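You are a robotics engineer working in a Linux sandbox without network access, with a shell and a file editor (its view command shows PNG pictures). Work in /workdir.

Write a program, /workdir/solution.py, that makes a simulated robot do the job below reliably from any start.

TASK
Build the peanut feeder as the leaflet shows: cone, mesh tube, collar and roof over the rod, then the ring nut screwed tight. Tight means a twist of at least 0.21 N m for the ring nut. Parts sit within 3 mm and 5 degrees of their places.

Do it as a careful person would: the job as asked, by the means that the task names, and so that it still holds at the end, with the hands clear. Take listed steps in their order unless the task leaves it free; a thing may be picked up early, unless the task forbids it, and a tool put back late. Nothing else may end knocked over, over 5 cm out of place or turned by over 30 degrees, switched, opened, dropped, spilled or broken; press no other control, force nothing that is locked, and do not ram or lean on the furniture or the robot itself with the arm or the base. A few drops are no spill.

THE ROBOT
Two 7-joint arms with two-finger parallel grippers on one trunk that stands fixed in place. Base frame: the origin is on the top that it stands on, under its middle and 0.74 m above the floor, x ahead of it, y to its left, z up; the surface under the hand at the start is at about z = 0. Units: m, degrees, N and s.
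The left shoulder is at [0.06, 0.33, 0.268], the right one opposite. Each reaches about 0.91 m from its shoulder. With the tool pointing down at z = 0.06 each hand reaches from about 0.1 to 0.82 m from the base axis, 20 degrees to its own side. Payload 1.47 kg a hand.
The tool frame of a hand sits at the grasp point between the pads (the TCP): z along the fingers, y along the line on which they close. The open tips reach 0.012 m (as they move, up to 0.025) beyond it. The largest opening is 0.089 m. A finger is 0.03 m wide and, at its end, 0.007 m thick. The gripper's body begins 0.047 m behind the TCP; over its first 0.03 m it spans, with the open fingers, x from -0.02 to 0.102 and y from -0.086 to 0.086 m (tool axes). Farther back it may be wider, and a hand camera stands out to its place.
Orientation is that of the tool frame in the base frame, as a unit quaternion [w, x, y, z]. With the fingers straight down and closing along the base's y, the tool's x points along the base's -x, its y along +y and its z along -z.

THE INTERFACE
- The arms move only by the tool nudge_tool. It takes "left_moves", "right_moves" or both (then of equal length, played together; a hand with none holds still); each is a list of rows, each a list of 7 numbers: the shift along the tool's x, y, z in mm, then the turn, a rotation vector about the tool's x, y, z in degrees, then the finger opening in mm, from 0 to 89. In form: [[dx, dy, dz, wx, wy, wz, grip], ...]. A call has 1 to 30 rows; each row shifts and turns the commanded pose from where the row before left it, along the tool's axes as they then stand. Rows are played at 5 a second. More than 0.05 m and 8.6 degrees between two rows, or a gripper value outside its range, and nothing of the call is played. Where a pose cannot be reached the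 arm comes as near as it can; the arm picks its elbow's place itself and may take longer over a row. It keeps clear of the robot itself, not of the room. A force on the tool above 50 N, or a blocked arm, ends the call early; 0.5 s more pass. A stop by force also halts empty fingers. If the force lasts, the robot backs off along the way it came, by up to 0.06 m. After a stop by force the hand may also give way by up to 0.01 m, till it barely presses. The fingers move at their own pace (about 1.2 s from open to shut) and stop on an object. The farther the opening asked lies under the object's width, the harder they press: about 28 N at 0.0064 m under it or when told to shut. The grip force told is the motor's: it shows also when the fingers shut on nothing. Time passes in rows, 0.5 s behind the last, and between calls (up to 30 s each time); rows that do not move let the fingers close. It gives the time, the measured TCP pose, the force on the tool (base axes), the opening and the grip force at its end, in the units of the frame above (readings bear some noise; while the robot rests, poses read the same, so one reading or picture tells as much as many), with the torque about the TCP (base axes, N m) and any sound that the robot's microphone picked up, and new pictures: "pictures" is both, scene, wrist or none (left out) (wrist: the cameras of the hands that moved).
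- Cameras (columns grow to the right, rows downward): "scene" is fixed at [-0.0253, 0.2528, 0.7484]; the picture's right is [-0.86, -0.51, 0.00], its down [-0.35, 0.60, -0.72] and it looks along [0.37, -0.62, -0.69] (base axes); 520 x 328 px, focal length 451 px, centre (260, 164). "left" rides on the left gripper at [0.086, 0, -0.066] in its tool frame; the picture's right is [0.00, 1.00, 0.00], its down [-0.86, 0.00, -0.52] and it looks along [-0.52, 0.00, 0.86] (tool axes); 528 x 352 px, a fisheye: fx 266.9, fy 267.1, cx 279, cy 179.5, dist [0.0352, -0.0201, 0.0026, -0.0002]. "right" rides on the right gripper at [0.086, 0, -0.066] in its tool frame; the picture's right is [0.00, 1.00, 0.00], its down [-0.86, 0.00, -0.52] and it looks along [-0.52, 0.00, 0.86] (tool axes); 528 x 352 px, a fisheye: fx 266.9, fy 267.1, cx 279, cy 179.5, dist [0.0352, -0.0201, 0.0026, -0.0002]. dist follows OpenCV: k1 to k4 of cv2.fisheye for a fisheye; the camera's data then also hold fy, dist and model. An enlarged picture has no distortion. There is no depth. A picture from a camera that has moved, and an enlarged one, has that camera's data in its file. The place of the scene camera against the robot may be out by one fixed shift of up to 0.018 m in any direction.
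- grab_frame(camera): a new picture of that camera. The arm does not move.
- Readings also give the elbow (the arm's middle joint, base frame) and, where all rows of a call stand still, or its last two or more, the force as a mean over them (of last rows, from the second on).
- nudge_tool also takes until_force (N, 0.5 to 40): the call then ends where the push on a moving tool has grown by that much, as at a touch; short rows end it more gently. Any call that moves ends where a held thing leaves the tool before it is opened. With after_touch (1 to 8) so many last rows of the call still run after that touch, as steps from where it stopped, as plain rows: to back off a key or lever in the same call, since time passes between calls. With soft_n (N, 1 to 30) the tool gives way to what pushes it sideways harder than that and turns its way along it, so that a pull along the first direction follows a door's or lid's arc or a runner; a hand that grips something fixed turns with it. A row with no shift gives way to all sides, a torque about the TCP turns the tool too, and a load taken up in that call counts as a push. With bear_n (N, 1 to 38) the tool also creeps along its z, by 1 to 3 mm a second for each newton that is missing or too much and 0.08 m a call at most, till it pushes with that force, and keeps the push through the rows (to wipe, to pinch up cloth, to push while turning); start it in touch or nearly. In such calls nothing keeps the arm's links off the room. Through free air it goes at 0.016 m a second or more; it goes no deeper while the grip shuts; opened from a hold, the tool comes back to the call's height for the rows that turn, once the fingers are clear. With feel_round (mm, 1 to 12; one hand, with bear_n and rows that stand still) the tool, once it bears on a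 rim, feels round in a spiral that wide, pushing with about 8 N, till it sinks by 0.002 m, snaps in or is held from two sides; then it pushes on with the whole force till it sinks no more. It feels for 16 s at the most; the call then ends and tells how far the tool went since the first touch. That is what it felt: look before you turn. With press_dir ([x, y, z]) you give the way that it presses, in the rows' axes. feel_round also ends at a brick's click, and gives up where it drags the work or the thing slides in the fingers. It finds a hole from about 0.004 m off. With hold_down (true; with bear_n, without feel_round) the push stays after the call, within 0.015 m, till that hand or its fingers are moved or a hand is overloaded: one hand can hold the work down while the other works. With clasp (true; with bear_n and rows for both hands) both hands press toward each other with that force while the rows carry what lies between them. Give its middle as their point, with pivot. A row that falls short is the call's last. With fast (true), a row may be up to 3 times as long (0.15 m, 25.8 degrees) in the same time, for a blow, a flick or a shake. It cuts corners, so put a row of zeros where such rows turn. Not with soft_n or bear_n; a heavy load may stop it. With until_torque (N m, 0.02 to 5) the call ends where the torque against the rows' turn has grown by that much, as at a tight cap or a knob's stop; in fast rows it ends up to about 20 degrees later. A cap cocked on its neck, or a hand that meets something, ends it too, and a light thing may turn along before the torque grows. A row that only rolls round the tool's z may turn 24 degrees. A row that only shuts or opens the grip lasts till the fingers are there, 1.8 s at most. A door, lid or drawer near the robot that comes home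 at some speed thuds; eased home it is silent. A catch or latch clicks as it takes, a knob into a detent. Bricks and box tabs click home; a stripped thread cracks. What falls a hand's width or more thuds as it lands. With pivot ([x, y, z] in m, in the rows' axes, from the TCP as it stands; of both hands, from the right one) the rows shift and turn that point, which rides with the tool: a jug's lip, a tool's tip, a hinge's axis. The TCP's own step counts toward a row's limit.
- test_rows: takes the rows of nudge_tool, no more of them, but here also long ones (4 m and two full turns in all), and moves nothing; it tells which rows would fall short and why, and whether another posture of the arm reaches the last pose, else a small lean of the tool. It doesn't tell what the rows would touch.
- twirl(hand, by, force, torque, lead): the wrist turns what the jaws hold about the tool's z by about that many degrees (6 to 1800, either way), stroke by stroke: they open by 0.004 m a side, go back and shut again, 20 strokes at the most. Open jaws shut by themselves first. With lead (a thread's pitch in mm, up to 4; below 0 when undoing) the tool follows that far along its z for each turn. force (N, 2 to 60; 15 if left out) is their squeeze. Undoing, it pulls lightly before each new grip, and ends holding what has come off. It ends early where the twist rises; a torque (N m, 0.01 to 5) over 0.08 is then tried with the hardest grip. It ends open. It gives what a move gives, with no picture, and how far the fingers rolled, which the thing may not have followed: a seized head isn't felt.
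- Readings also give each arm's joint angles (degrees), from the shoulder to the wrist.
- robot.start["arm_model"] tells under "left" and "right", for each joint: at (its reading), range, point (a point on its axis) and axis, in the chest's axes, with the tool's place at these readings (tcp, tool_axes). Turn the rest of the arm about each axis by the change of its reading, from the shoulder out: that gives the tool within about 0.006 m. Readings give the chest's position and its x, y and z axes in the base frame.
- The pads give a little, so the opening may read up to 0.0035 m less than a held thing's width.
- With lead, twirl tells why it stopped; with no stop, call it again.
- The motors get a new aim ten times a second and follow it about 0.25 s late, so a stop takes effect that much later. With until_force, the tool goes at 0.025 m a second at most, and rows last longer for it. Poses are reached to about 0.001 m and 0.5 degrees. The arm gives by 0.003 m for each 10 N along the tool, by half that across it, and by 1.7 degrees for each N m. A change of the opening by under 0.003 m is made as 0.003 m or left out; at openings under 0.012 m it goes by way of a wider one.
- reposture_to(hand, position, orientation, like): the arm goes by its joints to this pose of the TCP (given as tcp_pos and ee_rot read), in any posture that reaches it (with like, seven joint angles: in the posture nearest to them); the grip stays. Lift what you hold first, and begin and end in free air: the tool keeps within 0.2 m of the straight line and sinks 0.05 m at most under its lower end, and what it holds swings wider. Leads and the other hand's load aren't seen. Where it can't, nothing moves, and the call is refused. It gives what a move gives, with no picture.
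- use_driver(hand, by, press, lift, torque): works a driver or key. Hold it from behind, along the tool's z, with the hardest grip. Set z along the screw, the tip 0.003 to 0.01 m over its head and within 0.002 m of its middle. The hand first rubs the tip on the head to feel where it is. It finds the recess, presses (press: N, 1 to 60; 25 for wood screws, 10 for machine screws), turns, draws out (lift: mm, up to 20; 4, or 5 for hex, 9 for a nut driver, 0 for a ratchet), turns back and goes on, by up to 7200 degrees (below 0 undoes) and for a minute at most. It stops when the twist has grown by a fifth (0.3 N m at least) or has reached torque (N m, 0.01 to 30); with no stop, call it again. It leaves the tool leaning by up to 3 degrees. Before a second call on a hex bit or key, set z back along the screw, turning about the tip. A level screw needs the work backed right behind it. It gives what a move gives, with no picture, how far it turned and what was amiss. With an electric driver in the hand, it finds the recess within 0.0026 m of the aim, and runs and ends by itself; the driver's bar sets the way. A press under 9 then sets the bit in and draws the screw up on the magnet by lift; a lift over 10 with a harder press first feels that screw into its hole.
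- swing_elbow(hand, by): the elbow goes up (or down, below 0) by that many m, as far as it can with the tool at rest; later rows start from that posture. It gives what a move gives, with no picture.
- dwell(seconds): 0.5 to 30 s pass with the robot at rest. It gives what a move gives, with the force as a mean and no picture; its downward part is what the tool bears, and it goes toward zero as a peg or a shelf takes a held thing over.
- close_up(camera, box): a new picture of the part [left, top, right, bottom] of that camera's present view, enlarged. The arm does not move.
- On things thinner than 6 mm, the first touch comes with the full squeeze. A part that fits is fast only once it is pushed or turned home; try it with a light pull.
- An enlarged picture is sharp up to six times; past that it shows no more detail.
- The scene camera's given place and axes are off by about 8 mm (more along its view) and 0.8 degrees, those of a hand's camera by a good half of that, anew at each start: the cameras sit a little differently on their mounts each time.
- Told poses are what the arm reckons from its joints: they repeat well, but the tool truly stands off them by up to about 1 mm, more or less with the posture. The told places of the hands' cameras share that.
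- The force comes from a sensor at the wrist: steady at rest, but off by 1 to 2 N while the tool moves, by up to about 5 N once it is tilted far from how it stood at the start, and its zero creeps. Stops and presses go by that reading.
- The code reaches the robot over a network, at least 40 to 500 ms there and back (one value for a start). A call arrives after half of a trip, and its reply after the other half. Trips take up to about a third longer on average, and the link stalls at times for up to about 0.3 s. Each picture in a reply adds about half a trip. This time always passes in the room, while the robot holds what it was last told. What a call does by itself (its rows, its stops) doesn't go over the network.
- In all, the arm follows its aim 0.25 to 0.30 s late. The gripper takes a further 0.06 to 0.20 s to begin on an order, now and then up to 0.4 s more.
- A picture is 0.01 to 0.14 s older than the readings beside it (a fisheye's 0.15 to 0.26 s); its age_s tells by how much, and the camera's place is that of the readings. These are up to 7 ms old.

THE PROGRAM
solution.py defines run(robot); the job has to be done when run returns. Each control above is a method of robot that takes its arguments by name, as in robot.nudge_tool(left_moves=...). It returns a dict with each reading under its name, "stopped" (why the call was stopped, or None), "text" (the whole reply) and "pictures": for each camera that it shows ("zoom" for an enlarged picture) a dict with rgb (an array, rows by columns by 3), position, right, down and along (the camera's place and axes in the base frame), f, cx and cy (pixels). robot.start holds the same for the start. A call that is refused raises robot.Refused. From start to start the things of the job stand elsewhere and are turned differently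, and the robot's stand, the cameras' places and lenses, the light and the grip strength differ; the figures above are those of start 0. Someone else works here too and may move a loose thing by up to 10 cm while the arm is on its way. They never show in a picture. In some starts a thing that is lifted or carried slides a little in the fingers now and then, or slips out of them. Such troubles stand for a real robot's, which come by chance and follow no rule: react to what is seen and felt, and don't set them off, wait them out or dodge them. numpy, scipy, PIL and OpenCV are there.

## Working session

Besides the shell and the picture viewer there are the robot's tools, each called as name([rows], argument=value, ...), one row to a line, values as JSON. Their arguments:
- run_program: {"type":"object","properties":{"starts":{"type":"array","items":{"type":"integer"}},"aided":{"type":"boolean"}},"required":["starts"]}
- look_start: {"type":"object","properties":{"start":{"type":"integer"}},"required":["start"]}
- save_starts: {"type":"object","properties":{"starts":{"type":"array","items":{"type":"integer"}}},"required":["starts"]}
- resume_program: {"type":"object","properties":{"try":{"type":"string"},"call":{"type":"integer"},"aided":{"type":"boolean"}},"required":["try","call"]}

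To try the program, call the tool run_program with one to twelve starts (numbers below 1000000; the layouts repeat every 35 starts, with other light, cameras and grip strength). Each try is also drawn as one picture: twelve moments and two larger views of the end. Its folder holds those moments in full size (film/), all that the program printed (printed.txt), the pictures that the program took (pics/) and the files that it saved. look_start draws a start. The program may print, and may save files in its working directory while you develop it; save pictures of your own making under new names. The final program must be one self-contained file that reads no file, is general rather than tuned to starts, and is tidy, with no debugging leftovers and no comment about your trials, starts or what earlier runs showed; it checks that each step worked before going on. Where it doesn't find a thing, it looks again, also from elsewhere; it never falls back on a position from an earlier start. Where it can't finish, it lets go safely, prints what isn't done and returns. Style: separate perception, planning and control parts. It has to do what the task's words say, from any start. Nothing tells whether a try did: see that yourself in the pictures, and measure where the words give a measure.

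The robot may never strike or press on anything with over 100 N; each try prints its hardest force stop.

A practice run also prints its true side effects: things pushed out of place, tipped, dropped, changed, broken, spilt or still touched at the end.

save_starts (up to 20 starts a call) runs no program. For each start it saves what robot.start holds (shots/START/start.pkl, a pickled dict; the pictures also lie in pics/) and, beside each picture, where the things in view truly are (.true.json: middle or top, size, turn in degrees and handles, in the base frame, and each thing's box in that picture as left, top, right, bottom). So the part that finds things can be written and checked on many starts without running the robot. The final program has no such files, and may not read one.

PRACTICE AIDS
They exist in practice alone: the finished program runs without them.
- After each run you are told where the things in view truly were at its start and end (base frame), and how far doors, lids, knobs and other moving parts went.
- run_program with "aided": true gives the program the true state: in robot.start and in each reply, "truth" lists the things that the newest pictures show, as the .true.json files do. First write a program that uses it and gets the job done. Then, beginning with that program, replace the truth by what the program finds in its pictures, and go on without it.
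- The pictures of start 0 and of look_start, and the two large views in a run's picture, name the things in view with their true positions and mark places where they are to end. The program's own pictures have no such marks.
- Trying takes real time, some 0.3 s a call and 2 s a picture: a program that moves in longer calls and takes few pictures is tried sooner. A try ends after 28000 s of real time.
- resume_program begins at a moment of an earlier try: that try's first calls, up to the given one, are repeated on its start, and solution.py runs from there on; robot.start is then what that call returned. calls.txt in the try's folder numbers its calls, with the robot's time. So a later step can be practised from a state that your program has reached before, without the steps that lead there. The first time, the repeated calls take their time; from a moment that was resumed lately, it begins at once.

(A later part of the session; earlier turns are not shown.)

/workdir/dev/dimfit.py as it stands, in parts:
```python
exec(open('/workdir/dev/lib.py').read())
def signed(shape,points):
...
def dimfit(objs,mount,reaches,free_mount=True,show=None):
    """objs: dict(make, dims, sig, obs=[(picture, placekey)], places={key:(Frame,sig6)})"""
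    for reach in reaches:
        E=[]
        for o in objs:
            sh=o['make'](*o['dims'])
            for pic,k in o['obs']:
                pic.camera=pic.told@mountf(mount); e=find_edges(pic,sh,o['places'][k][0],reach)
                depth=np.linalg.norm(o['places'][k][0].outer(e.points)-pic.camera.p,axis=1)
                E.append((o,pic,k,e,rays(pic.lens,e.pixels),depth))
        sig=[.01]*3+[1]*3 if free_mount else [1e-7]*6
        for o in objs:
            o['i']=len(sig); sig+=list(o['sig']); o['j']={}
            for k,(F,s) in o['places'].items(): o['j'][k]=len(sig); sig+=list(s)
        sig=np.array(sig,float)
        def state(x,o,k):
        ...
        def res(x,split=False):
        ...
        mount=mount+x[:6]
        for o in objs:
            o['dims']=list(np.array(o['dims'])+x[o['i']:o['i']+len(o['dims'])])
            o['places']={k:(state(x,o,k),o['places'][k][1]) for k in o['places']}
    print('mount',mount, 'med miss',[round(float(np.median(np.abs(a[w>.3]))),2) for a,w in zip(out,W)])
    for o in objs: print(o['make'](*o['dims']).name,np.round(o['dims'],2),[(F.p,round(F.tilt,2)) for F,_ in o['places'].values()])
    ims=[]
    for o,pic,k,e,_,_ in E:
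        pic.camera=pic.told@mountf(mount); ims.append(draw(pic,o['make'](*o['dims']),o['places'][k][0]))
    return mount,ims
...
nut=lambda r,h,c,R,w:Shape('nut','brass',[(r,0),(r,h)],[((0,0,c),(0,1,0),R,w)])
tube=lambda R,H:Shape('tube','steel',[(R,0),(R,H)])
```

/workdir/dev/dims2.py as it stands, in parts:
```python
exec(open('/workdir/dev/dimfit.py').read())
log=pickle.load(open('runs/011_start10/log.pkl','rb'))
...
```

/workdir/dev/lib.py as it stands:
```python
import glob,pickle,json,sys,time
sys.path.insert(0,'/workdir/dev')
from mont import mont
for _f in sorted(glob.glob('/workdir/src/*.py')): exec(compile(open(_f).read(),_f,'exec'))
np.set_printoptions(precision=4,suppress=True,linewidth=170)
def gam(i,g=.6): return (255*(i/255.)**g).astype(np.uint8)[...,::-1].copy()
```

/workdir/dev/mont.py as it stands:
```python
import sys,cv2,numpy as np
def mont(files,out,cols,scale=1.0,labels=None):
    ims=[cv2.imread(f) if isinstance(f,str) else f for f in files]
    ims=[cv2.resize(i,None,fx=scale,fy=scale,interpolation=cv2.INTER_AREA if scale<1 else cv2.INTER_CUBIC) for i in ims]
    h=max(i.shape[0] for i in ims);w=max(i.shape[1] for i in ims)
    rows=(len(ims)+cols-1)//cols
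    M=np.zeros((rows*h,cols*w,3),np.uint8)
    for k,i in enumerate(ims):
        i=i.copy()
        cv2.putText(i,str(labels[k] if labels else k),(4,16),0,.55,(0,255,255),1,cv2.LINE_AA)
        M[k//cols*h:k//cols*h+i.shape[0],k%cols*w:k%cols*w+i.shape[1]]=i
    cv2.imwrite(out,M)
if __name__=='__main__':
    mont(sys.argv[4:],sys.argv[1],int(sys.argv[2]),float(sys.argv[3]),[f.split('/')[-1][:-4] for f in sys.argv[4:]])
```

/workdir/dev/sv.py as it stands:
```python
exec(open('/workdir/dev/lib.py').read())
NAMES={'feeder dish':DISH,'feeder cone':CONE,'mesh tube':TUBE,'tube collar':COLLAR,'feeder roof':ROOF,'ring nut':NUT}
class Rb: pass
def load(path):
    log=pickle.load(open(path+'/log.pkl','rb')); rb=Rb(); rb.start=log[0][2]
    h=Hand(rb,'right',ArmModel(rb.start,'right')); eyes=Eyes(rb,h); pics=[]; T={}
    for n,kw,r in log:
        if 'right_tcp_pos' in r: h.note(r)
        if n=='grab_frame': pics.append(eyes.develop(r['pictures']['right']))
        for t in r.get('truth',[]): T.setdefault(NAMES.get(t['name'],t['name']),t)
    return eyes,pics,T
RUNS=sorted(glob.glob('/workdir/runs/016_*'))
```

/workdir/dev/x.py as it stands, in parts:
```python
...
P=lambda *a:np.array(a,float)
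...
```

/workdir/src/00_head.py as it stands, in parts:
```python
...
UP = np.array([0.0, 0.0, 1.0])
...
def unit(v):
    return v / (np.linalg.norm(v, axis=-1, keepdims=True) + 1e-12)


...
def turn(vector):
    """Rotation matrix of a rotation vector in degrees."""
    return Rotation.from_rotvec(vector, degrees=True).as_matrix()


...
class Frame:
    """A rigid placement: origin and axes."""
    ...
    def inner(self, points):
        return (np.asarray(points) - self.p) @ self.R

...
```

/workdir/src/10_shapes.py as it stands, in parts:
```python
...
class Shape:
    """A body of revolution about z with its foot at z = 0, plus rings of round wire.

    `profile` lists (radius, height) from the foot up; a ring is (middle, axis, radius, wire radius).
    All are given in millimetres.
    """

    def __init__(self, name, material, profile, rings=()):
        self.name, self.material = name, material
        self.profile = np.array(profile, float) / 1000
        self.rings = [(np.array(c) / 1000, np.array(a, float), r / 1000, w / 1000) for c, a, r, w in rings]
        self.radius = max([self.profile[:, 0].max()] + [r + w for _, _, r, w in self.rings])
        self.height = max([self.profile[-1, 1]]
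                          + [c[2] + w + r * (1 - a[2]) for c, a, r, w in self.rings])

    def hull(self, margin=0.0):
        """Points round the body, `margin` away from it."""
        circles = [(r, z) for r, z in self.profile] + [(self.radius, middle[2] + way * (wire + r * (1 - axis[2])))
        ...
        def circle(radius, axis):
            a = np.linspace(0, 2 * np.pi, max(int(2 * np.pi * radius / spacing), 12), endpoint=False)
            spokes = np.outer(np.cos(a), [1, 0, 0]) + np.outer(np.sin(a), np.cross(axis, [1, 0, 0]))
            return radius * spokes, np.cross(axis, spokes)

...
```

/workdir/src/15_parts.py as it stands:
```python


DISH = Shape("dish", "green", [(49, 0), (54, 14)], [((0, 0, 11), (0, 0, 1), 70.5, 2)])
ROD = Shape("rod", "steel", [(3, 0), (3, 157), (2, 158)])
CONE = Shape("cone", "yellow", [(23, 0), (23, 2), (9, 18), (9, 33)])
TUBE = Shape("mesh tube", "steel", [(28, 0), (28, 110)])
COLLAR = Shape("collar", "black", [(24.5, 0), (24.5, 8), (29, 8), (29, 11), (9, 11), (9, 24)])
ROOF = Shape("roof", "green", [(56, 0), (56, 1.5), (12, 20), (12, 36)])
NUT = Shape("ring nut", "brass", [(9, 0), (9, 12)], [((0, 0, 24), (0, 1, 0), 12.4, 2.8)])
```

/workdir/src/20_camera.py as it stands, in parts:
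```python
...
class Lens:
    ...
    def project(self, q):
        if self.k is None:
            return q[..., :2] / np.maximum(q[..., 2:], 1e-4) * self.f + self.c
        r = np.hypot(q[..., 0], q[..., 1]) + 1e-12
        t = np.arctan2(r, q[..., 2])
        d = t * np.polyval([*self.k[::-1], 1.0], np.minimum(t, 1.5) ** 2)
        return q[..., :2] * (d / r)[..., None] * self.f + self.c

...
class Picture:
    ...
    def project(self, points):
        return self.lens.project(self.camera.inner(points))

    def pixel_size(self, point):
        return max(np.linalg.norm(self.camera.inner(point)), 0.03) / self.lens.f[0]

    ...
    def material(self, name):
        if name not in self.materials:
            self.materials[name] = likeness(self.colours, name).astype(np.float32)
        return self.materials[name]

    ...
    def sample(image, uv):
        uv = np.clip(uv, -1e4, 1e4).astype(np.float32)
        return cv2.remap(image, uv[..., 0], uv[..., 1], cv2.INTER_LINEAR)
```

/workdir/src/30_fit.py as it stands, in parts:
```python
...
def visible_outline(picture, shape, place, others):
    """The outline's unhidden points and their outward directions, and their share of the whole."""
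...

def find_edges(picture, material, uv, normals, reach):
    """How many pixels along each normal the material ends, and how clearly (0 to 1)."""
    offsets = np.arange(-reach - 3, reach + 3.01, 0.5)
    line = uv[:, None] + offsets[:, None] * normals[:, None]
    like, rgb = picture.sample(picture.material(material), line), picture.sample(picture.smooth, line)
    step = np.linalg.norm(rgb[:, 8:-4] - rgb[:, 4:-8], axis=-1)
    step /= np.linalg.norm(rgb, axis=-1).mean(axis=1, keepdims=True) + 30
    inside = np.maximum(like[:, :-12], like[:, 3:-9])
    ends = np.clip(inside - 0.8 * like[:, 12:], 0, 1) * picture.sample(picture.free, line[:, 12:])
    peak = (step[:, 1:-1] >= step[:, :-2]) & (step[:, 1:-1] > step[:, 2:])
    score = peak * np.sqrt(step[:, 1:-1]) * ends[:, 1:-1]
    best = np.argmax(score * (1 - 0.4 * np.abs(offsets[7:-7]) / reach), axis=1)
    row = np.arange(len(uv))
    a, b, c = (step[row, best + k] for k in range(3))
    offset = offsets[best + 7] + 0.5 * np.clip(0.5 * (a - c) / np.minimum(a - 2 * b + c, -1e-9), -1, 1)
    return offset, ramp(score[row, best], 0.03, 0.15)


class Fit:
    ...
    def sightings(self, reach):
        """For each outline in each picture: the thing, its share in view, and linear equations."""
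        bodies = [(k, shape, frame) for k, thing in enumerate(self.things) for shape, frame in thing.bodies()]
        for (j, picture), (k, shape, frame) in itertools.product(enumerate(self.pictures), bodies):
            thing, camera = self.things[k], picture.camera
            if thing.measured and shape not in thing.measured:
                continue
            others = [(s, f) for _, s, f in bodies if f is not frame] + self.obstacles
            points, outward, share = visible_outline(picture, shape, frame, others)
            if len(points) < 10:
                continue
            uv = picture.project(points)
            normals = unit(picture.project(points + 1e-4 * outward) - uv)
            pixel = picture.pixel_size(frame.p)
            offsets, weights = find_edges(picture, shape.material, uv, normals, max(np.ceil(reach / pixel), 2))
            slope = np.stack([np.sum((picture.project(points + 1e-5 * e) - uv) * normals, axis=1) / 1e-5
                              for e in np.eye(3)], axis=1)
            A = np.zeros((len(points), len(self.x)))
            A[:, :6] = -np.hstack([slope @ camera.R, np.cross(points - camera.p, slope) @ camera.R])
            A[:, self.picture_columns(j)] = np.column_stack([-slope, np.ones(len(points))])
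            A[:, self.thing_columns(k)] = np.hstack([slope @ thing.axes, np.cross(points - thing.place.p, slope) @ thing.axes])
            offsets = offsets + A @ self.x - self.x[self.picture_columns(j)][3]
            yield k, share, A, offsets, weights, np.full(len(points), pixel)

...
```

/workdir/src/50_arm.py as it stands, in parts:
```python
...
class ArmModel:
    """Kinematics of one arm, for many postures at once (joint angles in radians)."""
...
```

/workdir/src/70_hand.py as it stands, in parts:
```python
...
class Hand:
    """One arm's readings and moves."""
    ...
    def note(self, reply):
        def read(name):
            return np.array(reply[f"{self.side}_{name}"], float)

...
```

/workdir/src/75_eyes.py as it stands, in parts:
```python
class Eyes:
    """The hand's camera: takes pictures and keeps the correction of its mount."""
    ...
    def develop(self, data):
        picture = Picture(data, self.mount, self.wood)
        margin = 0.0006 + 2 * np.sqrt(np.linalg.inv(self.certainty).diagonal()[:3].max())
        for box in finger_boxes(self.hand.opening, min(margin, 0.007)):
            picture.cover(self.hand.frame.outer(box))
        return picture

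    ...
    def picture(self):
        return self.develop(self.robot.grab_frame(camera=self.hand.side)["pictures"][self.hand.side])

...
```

View /workdir/dev/a.png

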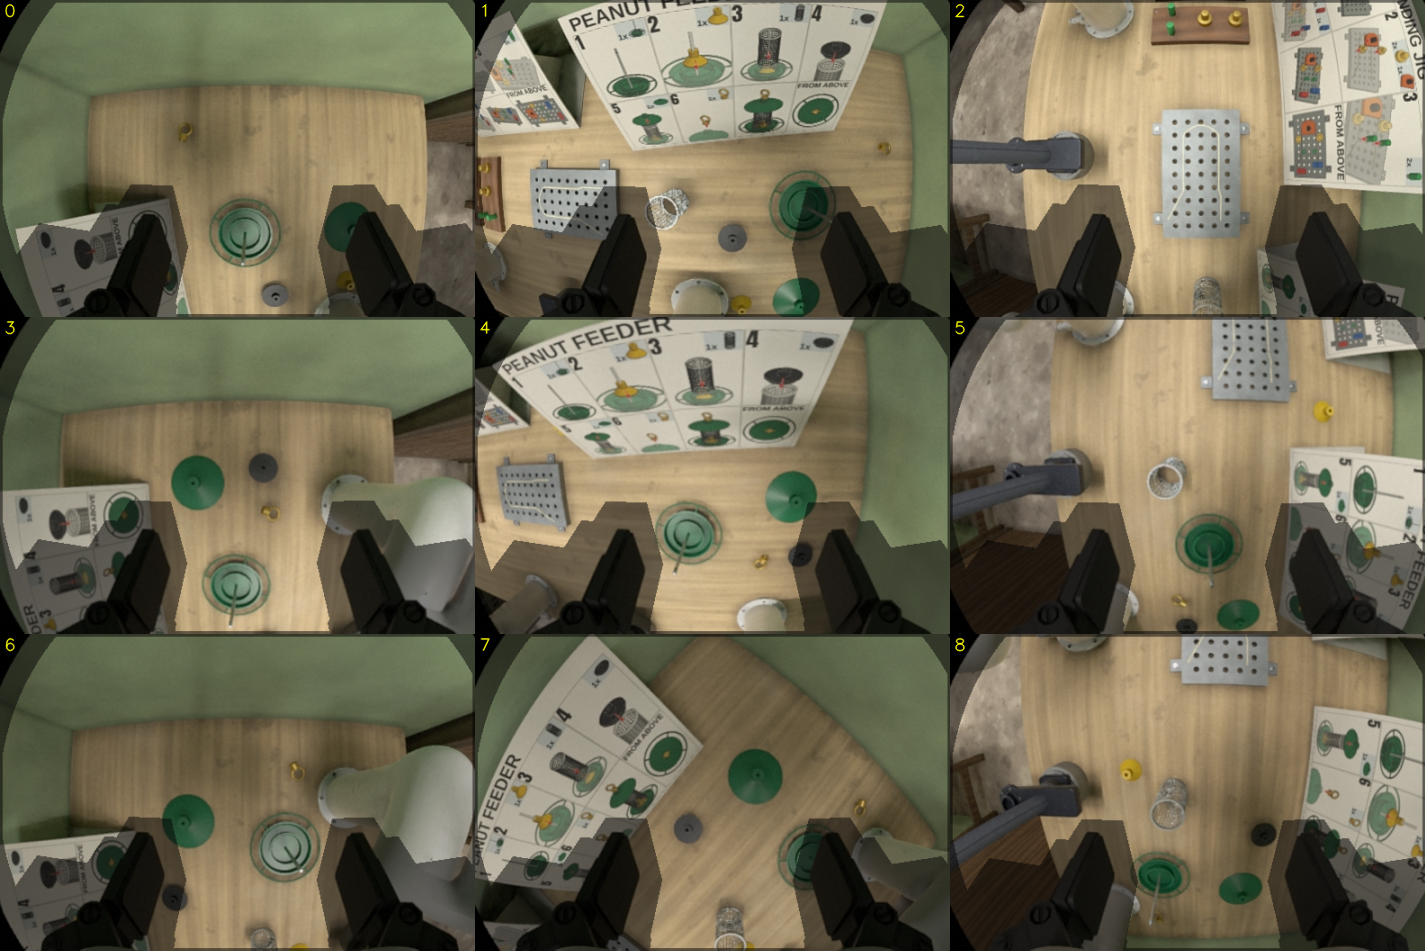

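```bash
cd /workdir && cat > dev/z10.py <<'EOF'
exec(open('/workdir/dev/sv.py').read())
def true_place(shape,t):
    c=np.array(t['centre'])
    if shape is NUT:
        R=turn([0,0,t['yaw']])@turn([t['tilt'],0,0]); return Frame(c-R[:,2]*.02,R)
    return Frame(c-UP*shape.height/2)
ST10=pickle.load(open('/workdir/runs/007_start10/log.pkl','rb'))[0][2]
M10=Frame(np.array([-.0028,-.0008,.0067]),turn([.31,-.92,.74]))
def zooms(runs=('007','008','009','010','011','012','013')):
    rb=Rb(); rb.start=ST10; h=Hand(rb,'right',ArmModel(ST10,'right')); eyes=Eyes(rb,h); eyes.mount=M10; eyes.certainty=eyes.certainty*100
    out={}
    for run in runs:
        for i,(n,kw,r) in enumerate(pickle.load(open(f'/workdir/runs/{run}_start10/log.pkl','rb'))):
            if 'right_tcp_pos' in r: h.note(r)
            if n=='close_up' and kw['camera']=='right':
                T={NAMES[t['name']]:t for t in r.get('truth',[]) if t['name'] in NAMES}
                out[run[1:]+'.%d'%i]=(eyes.develop(r['pictures']['zoom']),T,h.frame,h.opening)
    return eyes,out
def draw(pic,bodies,g=.7,col=(0,0,255),im=None):
    if im is None: im=gam(pic.rgb,g); im[pic.free<.5]=im[pic.free<.5]*.7
    for s,f in bodies:
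        pts,_,_=visible_outline(pic,s,f,[b for b in bodies if b[1] is not f])
        for u in pic.project(pts): cv2.circle(im,tuple(np.round(u*8).astype(int)),9,col,-1,cv2.LINE_AA,3)
    return im
if __name__=='__main__':
    eyes,Z=zooms(); ims=[]
    for k,(p,T,F,w) in Z.items():
        print(k,p.rgb.shape[:2],round(w*1000),[s.name for s in T]); ims.append(gam(p.rgb,.8))
    mont(ims,'dev/a.png',7,.38,list(Z))
EOF
rm -f dev/a.png; python3 dev/z10.py
```

```text
07.22 (528, 528) 45 ['dish', 'cone', 'mesh tube', 'collar', 'roof', 'ring nut']
07.24 (528, 528) 45 ['dish', 'cone', 'mesh tube', 'collar', 'roof', 'ring nut']
08.5 (528, 528) 18 ['dish', 'cone', 'mesh tube', 'collar', 'roof', 'ring nut']
08.7 (528, 528) 18 ['dish', 'cone', 'mesh tube', 'collar', 'roof', 'ring nut']
08.10 (528, 528) 18 ['dish', 'cone', 'mesh tube', 'collar', 'roof', 'ring nut']
08.38 (528, 528) 18 ['dish', 'cone', 'mesh tube', 'collar', 'roof', 'ring nut']
09.4 (528, 528) 18 ['dish', 'cone', 'mesh tube', 'collar', 'roof', 'ring nut']
09.7 (528, 528) 18 ['dish', 'cone', 'mesh tube', 'collar', 'roof', 'ring nut']
09.11 (528, 528) 35 ['dish', 'cone', 'mesh tube', 'collar', 'roof', 'ring nut']
09.13 (528, 528) 85 ['dish', 'cone', 'mesh tube', 'collar', 'roof', 'ring nut']
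09.15 (528, 528) 85 ['dish', 'cone', 'mesh tube', 'collar', 'roof', 'ring nut']
09.22 (528, 528) 55 ['dish', 'cone', 'mesh tube', 'collar', 'roof', 'ring nut']
09.27 (528, 528) 55 ['dish', 'cone', 'mesh tube', 'collar', 'roof', 'ring nut']
09.30 (528, 528) 80 ['dish', 'cone', 'mesh tube', 'collar', 'roof', 'ring nut']
10.2 (528, 528) 50 ['dish', 'cone', 'mesh tube', 'collar', 'roof', 'ring nut']
10.4 (528, 528) 50 ['dish', 'cone', 'mesh tube', 'collar', 'roof', 'ring nut']
10.11 (528, 528) 18 ['dish', 'cone', 'mesh tube', 'collar', 'roof', 'ring nut']
10.17 (528, 528) 18 ['dish', 'cone', 'mesh tube', 'collar', 'roof', 'ring nut']
10.20 (528, 528) 45 ['dish', 'cone', 'mesh tube', 'collar', 'roof', 'ring nut']
10.22 (528, 528) 50 ['dish', 'cone', 'mesh tube', 'collar', 'roof', 'ring nut']
10.24 (528, 528) 50 ['dish', 'cone', 'mesh tube', 'collar', 'roof', 'ring nut']
10.31 (528, 528) 24 ['dish', 'cone', 'mesh tube', 'collar', 'roof', 'ring nut']
10.37 (528, 528) 24 ['dish', 'cone', 'mesh tube', 'collar', 'roof', 'ring nut']
10.40 (528, 528) 45 ['dish', 'cone', 'mesh tube', 'collar', 'roof', 'ring nut']
11.3 (528, 528) 50 ['dish', 'cone', 'mesh tube', 'collar', 'roof', 'ring nut']
11.7 (528, 528) 50 ['dish', 'cone', 'mesh tube', 'collar', 'roof', 'ring nut']
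11.12 (528, 528) 50 ['dish', 'cone', 'mesh tube', 'collar', 'roof', 'ring nut']
12.8 (528, 528) 30 ['dish', 'cone', 'mesh tube', 'roof', 'ring nut']
12.13 (528, 528) 30 ['dish', 'cone', 'mesh tube', 'collar', 'roof', 'ring nut']
12.15 (528, 528) 30 ['dish', 'cone', 'mesh tube', 'collar', 'roof', 'ring nut']
13.2 (528, 528) 45 ['dish', 'cone', 'mesh tube', 'collar', 'roof', 'ring nut']
13.4 (528, 528) 44 ['dish', 'cone', 'mesh tube', 'roof', 'ring nut']
13.7 (528, 528) 40 ['dish', 'cone', 'mesh tube', 'roof', 'ring nut']
13.11 (528, 528) 6 ['dish', 'cone', 'mesh tube', 'roof', 'ring nut']
```

View /workdir/dev/a.png

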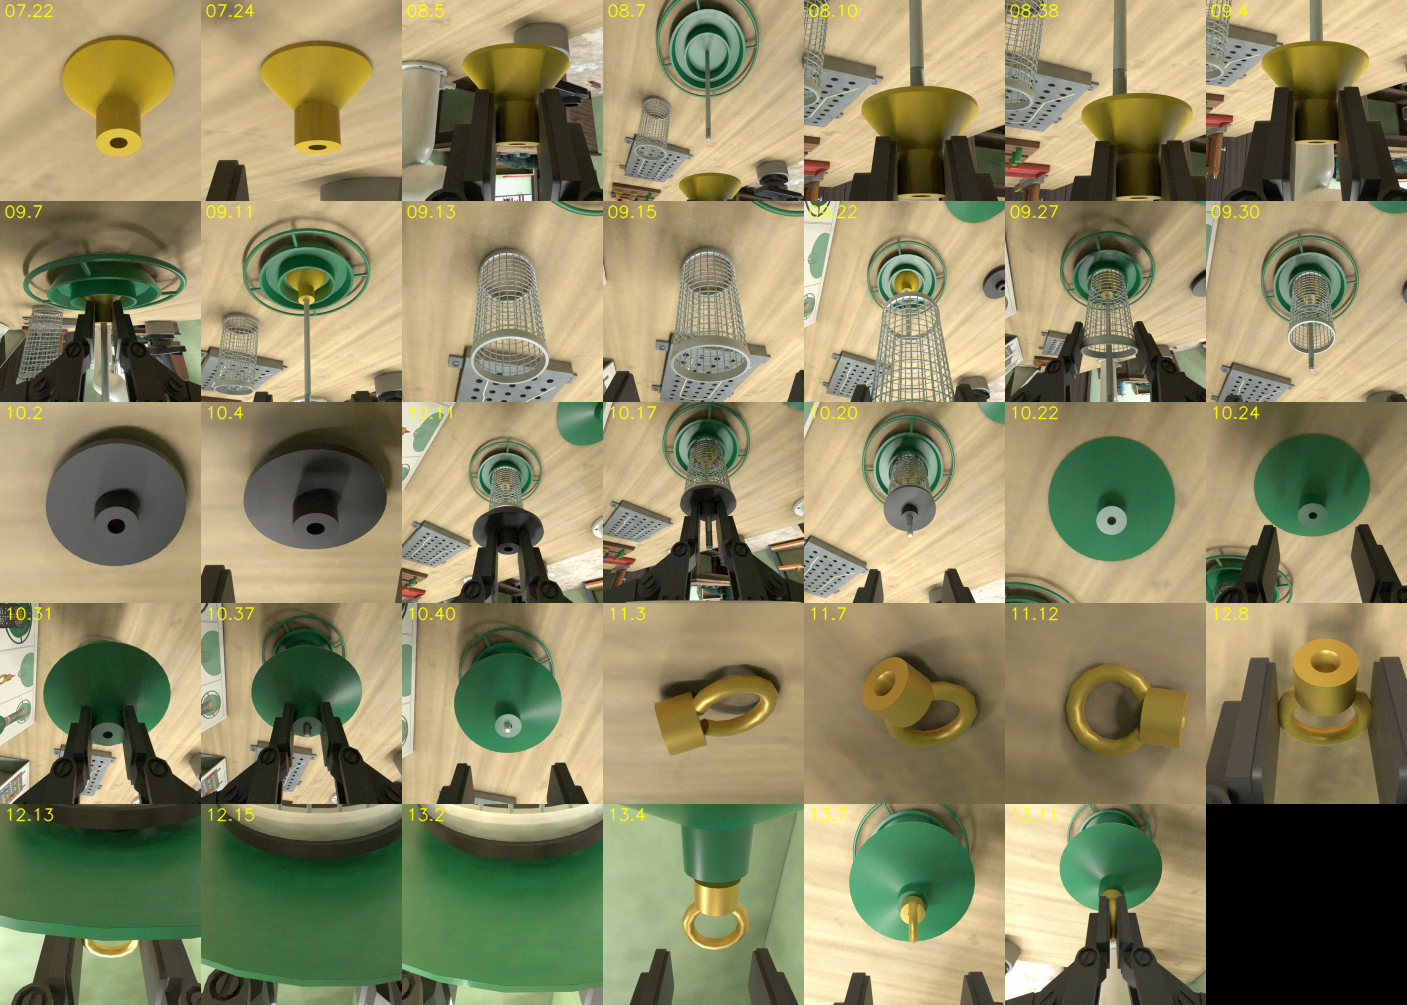

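```bash
cd /workdir && cat > dev/t1.py <<'EOF'
__name__='x'; exec(open('/workdir/dev/z10.py').read())
eyes,Z=zooms(('009',)); ims=[]
for k in ('09.13','09.22','09.30'):
    p,T,F,w=Z[k]; ims.append(draw(p,[(s,true_place(s,T[s])) for s in (TUBE,DISH)]))
for k in ('09.13','09.22','09.30'):
    p,T,F,w=Z[k]; ims.append(np.dstack([(p.material('steel')*255).astype(np.uint8)]*3))
mont(ims,'dev/a.png',3,.9)
EOF
rm -f dev/a.png; python3 dev/t1.py
```

```text
(no output)
```

View /workdir/dev/a.png

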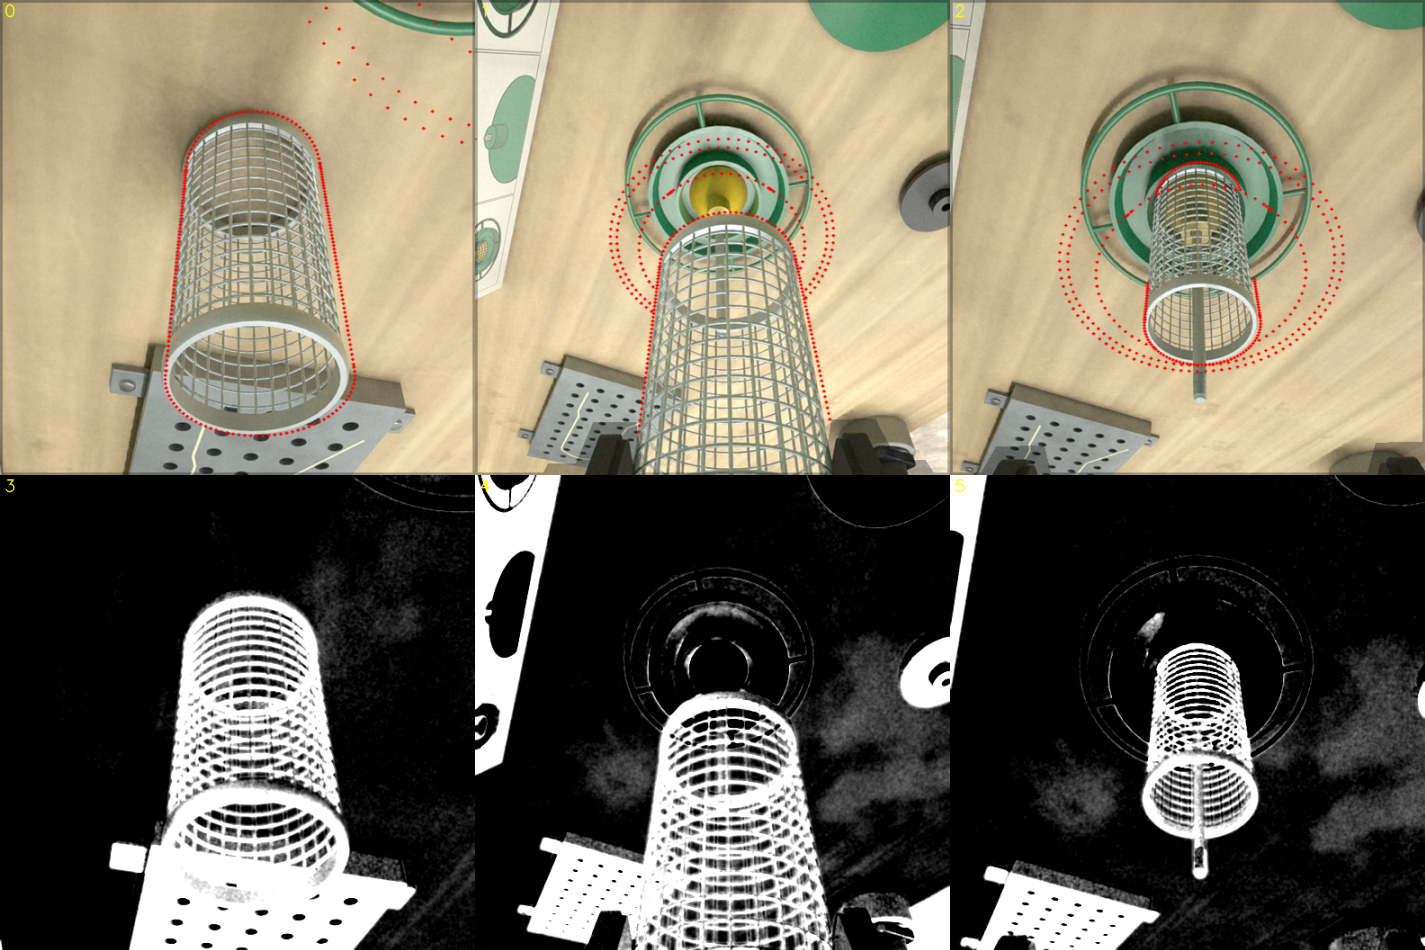

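```bash
cd /workdir && python3 - <<'EOF'
import re
p='src/30_fit.py'; s=open(p).read()
s=s.replace('''def find_edges(picture, material, uv, normals, reach):
    """How many pixels along each normal the material ends, and how clearly (0 to 1)."""
    offsets = np.arange(-reach - 3, reach + 3.01, 0.5)
    line = uv[:, None] + offsets[:, None] * normals[:, None]
    like, rgb = picture.sample(picture.material(material), line), picture.sample(picture.smooth, line)
''','''def find_edges(picture, material, uv, normals, reach, gap):
    """How many pixels along each normal the material ends, and how clearly (0 to 1).

    It has not ended where it comes again within `gap` pixels.
    """
    offsets = np.arange(-reach - 3, reach + 3.01, 0.5)
    line = uv[:, None] + offsets[:, None] * normals[:, None]
    like, rgb = picture.sample(picture.material(material), line), picture.sample(picture.smooth, line)
    beyond = np.max([picture.sample(picture.material(material), line[:, 12:] + k * normals[:, None])
                     for k in range(int(gap) + 1)], axis=0)
''').replace("0.8 * like[:, 12:]","0.8 * beyond")
s=s.replace("offsets, weights = find_edges(picture, shape.material, uv, normals, max(np.ceil(reach / pixel), 2))",
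"offsets, weights = find_edges(picture, shape.material, uv, normals,\n                                          max(np.ceil(reach / pixel), 2), shape.mesh / pixel)")
open(p,'w').write(s)
p='src/10_shapes.py'; s=open(p).read()
s=s.replace('''    All are given in millimetres.
    """

    def __init__(self, name, material, profile, rings=()):
        self.name, self.material = name, material
''','''    `mesh` is the width of the holes in an open wall. All are given in millimetres.
    """

    def __init__(self, name, material, profile, rings=(), mesh=0):
        self.name, self.material, self.mesh = name, material, mesh / 1000
''')
open(p,'w').write(s)
p='src/15_parts.py'; s=open(p).read()
s=s.replace('[(28, 0), (28, 110)])','[(28, 0), (28, 110)], mesh=5)'); open(p,'w').write(s)
p='dev/z10.py'; s=open(p).read()
s=s.replace("    return Frame(c-UP*shape.height/2)","    return Frame(c-UP*(.079 if shape is DISH else shape.height/2))"); open(p,'w').write(s)
p='dev/dimfit.py'; s=open(p).read()
s=s.replace("exec(open('/workdir/dev/lib.py').read())","""__name__='x'; exec(open('/workdir/dev/z10.py').read())
from scipy.optimize import least_squares
from types import SimpleNamespace
def edges_of(pic,sh,place,reach,others=()):
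    pts,out,_=visible_outline(pic,sh,place,others); uv=pic.project(pts); n=unit(pic.project(pts+1e-4*out)-uv); px=pic.pixel_size(place.p)
    o,w=find_edges(pic,sh.material,uv,n,max(np.ceil(reach/px),2),sh.mesh/px)
    return SimpleNamespace(points=place.inner(pts),pixels=uv+o[:,None]*n,weights=w)
def solve_robustly(res,sig,tol):
    def f(y):
        r,w=res(y*sig); r=r/tol; return np.r_[.5*np.sqrt(w)*np.sign(r)*np.sqrt(np.log1p(r*r)),y]
    return least_squares(f,np.zeros(len(sig)),diff_step=None,x_scale=1.,max_nfev=12,jac=lambda y:(lambda f0:np.array([(f(y+1e-3*e)-f0)/1e-3 for e in np.eye(len(y))]).T)(f(y))).x*sig
""")
s=re.sub(r"def draw\(pic,shape,place,e=None.*?return im\n","",s,flags=re.S)
s=s.replace("e=find_edges(pic,sh,o['places'][k][0],reach)","e=edges_of(pic,sh,o['places'][k][0],reach,o.get('others',{}).get(id(pic),()))")
s=s.replace("draw(pic,o['make'](*o['dims']),o['places'][k][0])","draw(pic,[(o['make'](*o['dims']),o['places'][k][0])])")
s=s.replace("[(R,0),(R,H)])","[(R,0),(R,H)],mesh=5)")
open(p,'w').write(s)
EOF
cat > dev/dims3.py <<'EOF'
exec(open('/workdir/dev/dimfit.py').read())
eyes,Z=zooms(); P=lambda k:Z[k][0]; TP=lambda k,s:true_place(s,Z[k][1][s])
tab=[.003,.003,1e-6,1e-4,1e-4,1e-4]; free=[.003]*3+[2,2,1e-3]; e=1e-4
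oth=lambda k,ss:[(s,TP(k,s)) for s in ss]
objs=[dict(make=cone,dims=[23,2,9,18,33],sig=[e,1,e,1,e],obs=[(P('07.22'),0),(P('07.24'),0)],places={0:(TP('07.22',CONE),tab)}),
 dict(make=dish,dims=[49,54,14,70.5,11,2],sig=[3,3,3,.3,3,.3],obs=[(P('08.7'),0),(P('09.7'),1),(P('09.11'),1),(P('09.22'),1),(P('10.11'),2),(P('10.20'),3)],places={0:(TP('08.7',DISH),tab),1:(TP('09.11',DISH),tab),2:(TP('10.11',DISH),tab),3:(TP('10.20',DISH),tab)},others={id(P(k)):oth(k,[TUBE]) for k in ('09.22','10.11','10.20')}),
 dict(make=collar,dims=[24.5,8,29,11,9,24],sig=[1,.5,e,1,e,e],obs=[(P('10.2'),0),(P('10.4'),0),(P('10.20'),1)],places={0:(TP('10.2',COLLAR),tab),1:(TP('10.20',COLLAR),tab)}),
 dict(make=roof,dims=[56,1.5,12,20,36],sig=[e,1,e,1,e],obs=[(P('10.22'),0),(P('10.24'),0),(P('10.31'),1)],places={0:(TP('10.22',ROOF),tab),1:(TP('10.31',ROOF),free)}),
 dict(make=nut,dims=[9,12,24,12.4,2.8],sig=[.5,1,1,1,1],obs=[(P('11.3'),0),(P('11.7'),0),(P('11.12'),0),(P('13.4'),1)],places={0:(TP('11.3',NUT),[.003]*3+[2,2,2]),1:(TP('13.4',NUT),[.003]*3+[5,5,5])})]
t=time.time()
m,ims=dimfit(objs,np.array([-.0028,-.0008,.0067,.31,-.92,.74]),(.004,.002,.001,.001)); print(time.time()-t)
mont(ims,'dev/a.png',6,.45)
EOF
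rm -f dev/a.png; python3 dev/dims3.py
```

```text
mount [-0.0025 -0.001   0.0056  0.3204 -0.936   0.8395] med miss [0.53, 0.36, 0.09, 0.68, 0.17, 0.13, 0.14, 0.1, 1.34, 0.9, 0.34, 0.25, 0.16, 0.09, 0.4, 0.78, 0.53, 0.41]
cone [23.    1.94  9.   17.71 33.  ] [(array([ 0.221 , -0.1388,  0.0005]), np.float64(0.0))]
dish [45.67 54.05 14.71 69.88 11.98  1.96] [(array([ 0.3909, -0.2207,  0.    ]), np.float64(0.0)), (array([ 0.3936, -0.2208,  0.    ]), np.float64(0.0)), (array([ 0.3933, -0.221 , -0.    ]), np.float64(0.0)), (array([ 0.3929, -0.2209, -0.    ]), np.float64(0.0))]
collar [24.71  8.45 29.   11.07  9.   24.  ] [(array([ 0.2405, -0.3045,  0.    ]), np.float64(0.0)), (array([ 0.3924, -0.2208,  0.106 ]), np.float64(0.0))]
roof [56.    1.84 12.   19.97 36.  ] [(array([ 0.3803, -0.396 ,  0.    ]), np.float64(0.0)), (array([ 0.4074, -0.2777,  0.1746]), np.float64(0.35))]
nut [ 8.95 12.06 23.44 12.25  2.73] [(array([ 0.2391, -0.4786,  0.0123]), np.float64(104.03)), (array([ 0.3934, -0.2206,  0.1542]), np.float64(0.46))]
64.79048824310303
```

View /workdir/dev/a.png

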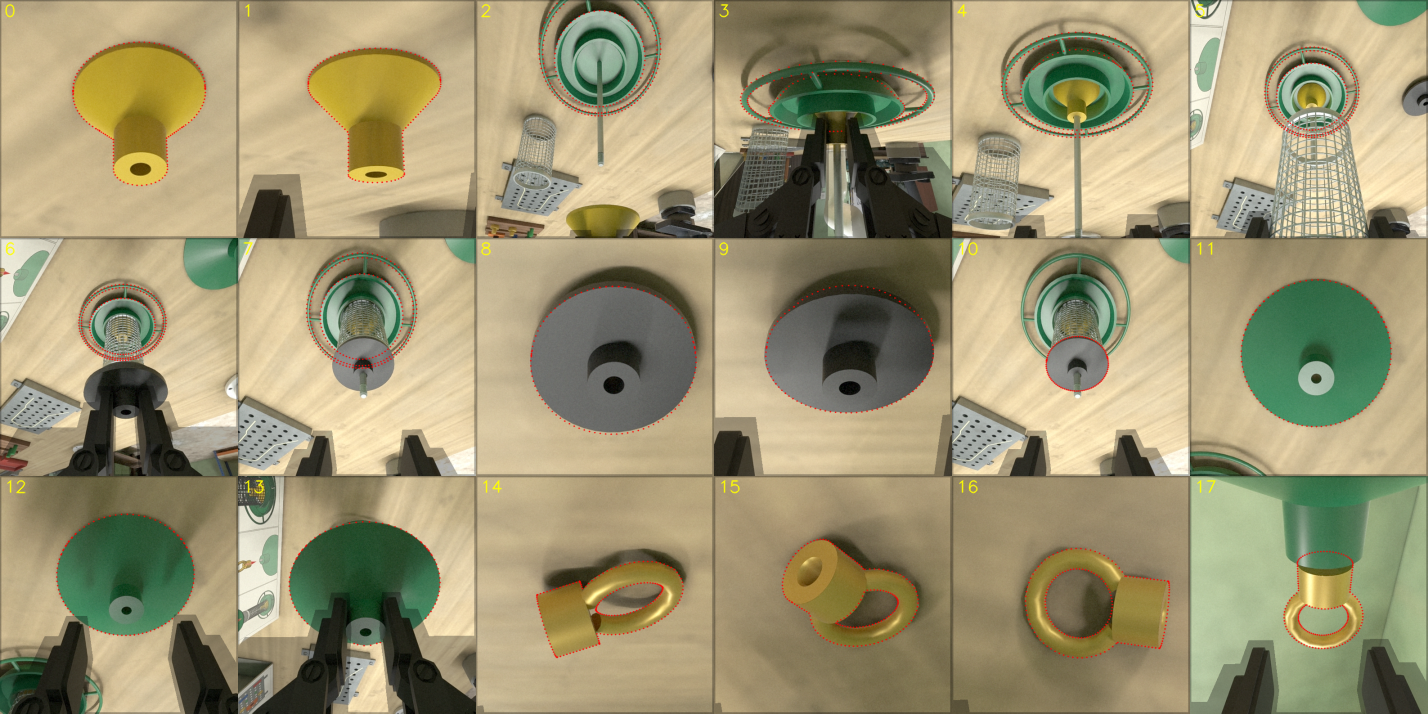

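```bash
cd /workdir && cat > src/15_parts.py <<'EOF'
DISH = Shape("dish", "green", [(46, 0), (54, 14.7)], [((0, 0, 12), (0, 0, 1), 70, 2)])
ROD = Shape("rod", "steel", [(3, 0), (3, 157), (2, 158)])
CONE = Shape("cone", "yellow", [(23, 0), (23, 2), (9, 18), (9, 33)])
TUBE = Shape("mesh tube", "steel", [(28, 0), (28, 110)], mesh=5)
COLLAR = Shape("collar", "black", [(24.7, 0), (24.7, 8), (29, 8), (29, 11), (9, 11), (9, 24)])
ROOF = Shape("roof", "green", [(56, 0), (56, 1.8), (12, 20), (12, 36)])
NUT = Shape("ring nut", "brass", [(9, 0), (9, 12)], [((0, 0, 23.5), (0, 1, 0), 12.25, 2.75)])
EOF
for e in 7 8 9 10 11; do echo "--- e$e"; cat dev/e$e.py; done; cut -c1-200 runs/014_start10/printed.txt | tail -22; cut -c1-200 runs/015_start10/printed.txt | tail -22
```

```text
--- e7
def main(robot):
    h,room,pl=setup(robot,-.65,.72,T10); h.asked_opening=0.05
    for s in (CONE,TUBE,COLLAR,ROOF): room.places.pop(s)
    nut=P(.241,-.497,.007)
    for yaws,lean in ((P(0,15,-15),30),(P(90,75,60),10),(P(-180,-165,165),-20)):
        g=pose_with([0,0,.02],nut,yaws,lean)
        st=xtravel(h,pl,np.stack([drawn_back(g,.2),drawn_back(g,.07)],1),Load(.05),[NUT])
        h.line(st[1]); xzoom(h,nut,.065,[NUT]); h.line(st[0])
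--- e8
def main(robot):
    h,room,pl=setup(robot,-.66,.72,T10); h.asked_opening=0.042
    for s in (CONE,TUBE,COLLAR,ROOF): room.places.pop(s)
    dish=room.places[DISH].p; dish[:2]=.3918,-.2208
    room.places[ROOF]=Frame(dish+[0,0,.114])
    R=turn([0,0,9])@turn([104,0,0]); N=Frame(np.array([.2405,-.4972,.007])-R[:,2]*.02,R); ring=N.outer([0,0,.024]); print(ring)
    L0=-8
    g=pose_with([-.005,0,.0195],ring,P(99),L0)
    st=xtravel(h,pl,np.stack([raised(g,.18),g],1),Load(.042),[NUT])
    h.line(raised(st[1],.006)); h.line(raised(st[1],-.004),shift=.001,until_force=3); tell(h,'touch'); print(st[1])
    h.line(raised(h.pose,.0008)); seat=h.frame.inverse()@N; tell(h); h.set_fingers(0); tell(h,'shut')
    h.line(raised(h.pose,.03)); xzoom(h,h.frame.outer(seat.outer([0,0,.02])),.06,[NUT]); h.line(st[0])
    load=Load(.031,NUT,seat); room.places.pop(NUT)
    top=pose_with(seat.p,dish+[0,0,.17],YAWS,L0+104)
    print(pl.rate(np.stack([raised(top,.1),top,raised(top,-.014)],1),load,[DISH,ROOF]))
    st=xtravel(h,pl,np.stack([raised(top,.11),top,raised(top,-.014)],1),load,[DISH,ROOF])
    h.line(st[1]); h.line(st[1]); tell(h); xzoom(h,dish+[0,0,.17],.08,[NUT,ROOF,DISH])
    h.line(raised(st[1],-.02),shift=.001,until_force=4); tell(h,f'on {1000*(h.pose[2]-st[1][2])+170}'); xzoom(h,dish+[0,0,.17],.08,[NUT,ROOF,DISH])
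--- e9
def main(robot):
    h,room,pl=setup(robot,-.66,.72,T10); h.asked_opening=0
    h.pose[3]=105
    for s in (CONE,TUBE,COLLAR,ROOF,NUT): room.places.pop(s)
    dish=room.places[DISH].p; dish[:2]=.3918,-.2208
    room.places[ROOF]=Frame(dish+[0,0,.114])
    h.set_fingers(.045); tell(h); xzoom(h,dish+[0,0,.17],.08,[NUT,ROOF,DISH])
    h.line(raised(h.pose,.04)); T=xzoom(h,dish+[0,0,.17],.08,[NUT,ROOF,DISH]); h.line(raised(h.pose,.06))
    room.places[NUT]=Frame(dish+[0,0,.154])
    yaw=T[NUT]['yaw']
    g=pose_with([0,0,.0245],dish+[0,0,.168],P(yaw,yaw+180),0)
    h.asked_opening=.04
    st=xtravel(h,pl,np.stack([raised(g,.08),g],1),Load(.04),[NUT,DISH,ROOF])
    xzoom(h,dish+[0,0,.16],.14,[NUT,ROOF,DISH])
    h.line(st[1]); h.line(st[1]); tell(h); print(np.degrees(h.q))
    h.set_fingers(0); tell(h,'shut'); xzoom(h,dish+[0,0,.16],.14,[NUT,ROOF,DISH])
--- e10
def main(robot):
    h,room,pl=setup(robot,-.66,.72,T10); h.asked_opening=0
    dish=P(.3918,-.2208,0)
    def spin(a,step=20,lead=0,**kw):
        n=int(abs(a)/step+.99); return h.send([[0,0,lead*a/360/n,0,0,a/n,1000*h.asked_opening]]*n,**kw)
    def peek(): 
        T=truth(robot.grab_frame(camera='scene')); print('   ',[(s.name,T[s]['centre'][2],T[s]['yaw']) for s in (NUT,ROOF,DISH) if s in T])
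    spin(90,15,1,until_torque=.15); tell(h); peek()
    for i in range(11):
        h.set_fingers(.04); spin(-180,23); h.set_fingers(0); 
        s=spin(180,15,1,until_torque=.15); tell(h); peek()
        if s: break
--- e11
def main(robot):
    h,room,pl=setup(robot,-.66,.72,T10); h.asked_opening=0
    def spin(a,step=20,lead=0,**kw):
        n=int(abs(a)/step+.99); return h.send([[0,0,lead*a/360/n,0,0,a/n,1000*h.asked_opening]]*n,**kw)
    def peek(): 
        T=truth(robot.grab_frame(camera='scene')); print('   ',[(s.name,T[s]['centre'][2],T[s]['yaw']) for s in (NUT,ROOF,DISH) if s in T])
    h.set_fingers(.04); spin(-180,23); h.line(raised(h.pose,-.004)); h.set_fingers(0); tell(h); peek()
    for F in (10,20,30,36):
        h.send([[0]*7]*5,bear_n=F); tell(h,f'bear {F}')
        for k in range(3):
            s=spin(15,3,bear_n=F,until_torque=.3); tell(h); 
            if k==2 or s: peek()
            if s: print(h.reply['text'].split('\n')[-3:]); return
    print(h.reply['text'].split('\n')[-3:])
[6]  p [392.4, -220.3, 192.2, -75.1, 0.2] F [0.3, 1.1, 0.5] T [0.01, 0.03, -0.02] w 0.0055 25.0 |  []
    [('ring nut', 0.173, 105.0), ('roof', 0.132, 56.0), ('dish', 0.079, -20.0)]
[11]  p [391.6, -221.2, 192.1, -75.0, -0.0] F [-0.6, -0.9, 0.6] T [0.01, 0.03, 0.02] w 0.0055 25.3 |  []
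    [('ring nut', 0.173, -75.0), ('roof', 0.132, 46.0), ('dish', 0.079, -31.0)]
[16]  p [391.7, -220.1, 191.9, -74.8, -0.0] F [0.1, 0.3, -1.4] T [-0.03, 0.02, 0.0] w 0.0055 25.4 |  []
    [('ring nut', 0.172, 105.0), ('roof', 0.132, 13.0), ('dish', 0.079, -64.0)]
[21]  p [391.1, -220.5, 192.1, -74.9, -0.0] F [-1.5, -1.2, 2.0] T [0.03, 0.04, 0.03] w 0.0055 25.5 |  []
    [('ring nut', 0.172, -75.0), ('roof', 0.132, -5.0), ('dish', 0.079, -82.0)]
[26]  p [391.8, -220.8, 191.9, -434.9, 0.0] F [0.3, 0.0, 0.2] T [0.09, 0.08, 0.0] w 0.0055 25.0 |  []
    [('ring nut', 0.172, 105.0), ('roof', 0.132, -47.0), ('dish', 0.079, -123.0)]
[31]  p [391.8, -220.8, 192.0, -435.1, -0.1] F [-0.7, -0.6, 0.3] T [-0.03, 0.09, -0.01] w 0.0055 25.1 |  []
    [('ring nut', 0.171, -75.0), ('roof', 0.132, -55.0), ('dish', 0.079, -131.0)]
[36]  p [391.9, -220.8, 191.7, -435.1, 0.2] F [-0.6, 0.0, 0.4] T [-0.01, 0.1, -0.02] w 0.0055 25.2 |  []
    [('ring nut', 0.171, 105.0), ('roof', 0.132, -81.0), ('dish', 0.079, -156.0)]
[41]  p [391.8, -220.6, 192.0, -794.8, 0.1] F [1.3, -0.1, 0.1] T [0.07, 0.05, -0.01] w 0.0055 25.2 |  []
    [('ring nut', 0.17, -75.0), ('roof', 0.132, -89.0), ('dish', 0.079, -164.0)]
[46]  p [392.2, -220.4, 192.4, -795.1, -0.2] F [0.6, 1.2, 0.7] T [0.0, 0.07, 0.01] w 0.0055 24.9 |  []
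    [('ring nut', 0.17, 105.0), ('roof', 0.132, 175.0), ('dish', 0.079, 100.0)]
[51]  p [391.2, -220.7, 191.8, -1154.9, -0.2] F [0.3, 0.0, -2.0] T [0.0, 0.06, 0.0] w 0.0055 25.4 |  []
    [('ring nut', 0.17, -75.0), ('roof', 0.132, 0.0), ('dish', 0.079, -75.0)]
[56]  p [391.7, -221.0, 192.0, -1155.1, -0.0] F [0.4, -0.9, 0.7] T [-0.06, 0.09, -0.02] w 0.0055 25.8 |  []
    [('ring nut', 0.17, 105.0), ('roof', 0.132, -176.0), ('dish', 0.079, 108.0)]
[4]  p [392.0, -221.3, 188.4, -255.0, 0.2] F [1.3, 0.7, 0.3] T [-0.01, 0.07, 0.0] w 0.0055 25.6 |  []
    [('ring nut', 0.17, 105.0), ('roof', 0.132, -176.0), ('dish', 0.079, 109.0)]
[6] bear 10 p [392.4, -220.9, 188.5, -255.0, 0.1] F [-3.3, -0.8, 8.7] T [-0.06, 0.14, -0.01] w 0.0055 25.5 |  []
[7]  p [394.0, -220.3, 188.3, -269.5, 0.2] F [1.2, -1.3, 8.4] T [0.05, 0.11, 0.13] w 0.0055 25.1 |  []
[8]  p [394.0, -219.8, 188.2, -284.8, -0.1] F [0.0, -0.7, 11.5] T [-0.03, 0.18, 0.23] w 0.0055 24.8 |  []
[9]  p [393.3, -219.9, 187.9, -299.3, -0.1] F [0.3, 0.6, 10.0] T [-0.08, 0.18, 0.2] w 0.0055 24.8 |  []
    [('ring nut', 0.17, 61.0), ('roof', 0.132, 143.0), ('dish', 0.079, 68.0)]
[11] bear 20 p [393.5, -219.7, 187.8, -299.7, -0.3] F [-5.3, -1.3, 20.3] T [0.08, 0.18, 0.13] w 0.0055 24.9 |  []
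[12]  p [396.0, -219.4, 187.5, -314.1, -0.6] F [0.6, 0.5, 19.1] T [0.1, 0.1, 0.36] w 0.0061 24.4 |  []
[13]  p [395.7, -219.5, 187.1, -329.2, -1.0] F [0.9, -0.8, 19.1] T [0.01, 0.11, 0.34] w 0.0061 25.2 |  []
[14]  p [396.0, -219.1, 187.0, -344.3, -0.8] F [-0.1, -0.2, 19.6] T [0.07, 0.12, 0.37] w 0.0061 25.2 |  []
    [('ring nut', 0.17, 17.0), ('roof', 0.132, 103.0), ('dish', 0.079, 28.0)]
[16] bear 30 p [396.2, -219.0, 187.0, -344.5, -0.8] F [-4.7, 0.1, 29.9] T [0.0, 0.3, 0.26] w 0.0055 25.2 |  []
[17]  p [396.8, -218.6, 187.0, -348.4, -0.7] F [-1.9, -0.1, 3.4] T [0.01, 0.17, 0.03] w 0.0055 25.1 | stopped in row 3 (right hand): the torque grew by the amount asked; the commanded pose is now the 
    [('ring nut', 0.17, 12.0), ('roof', 0.132, 100.0), ('dish', 0.079, 26.0)]
['chest position: [-0.0, -0.0002, 0.2679]', 'chest axes: [[1.0, 0.0, 0.0], [0.0, 1.0, 0.0], [0.0, 0.0, 1.0]]', 'stopped in row 3 (right hand): the torque grew by the amount asked; the commanded pose i
```

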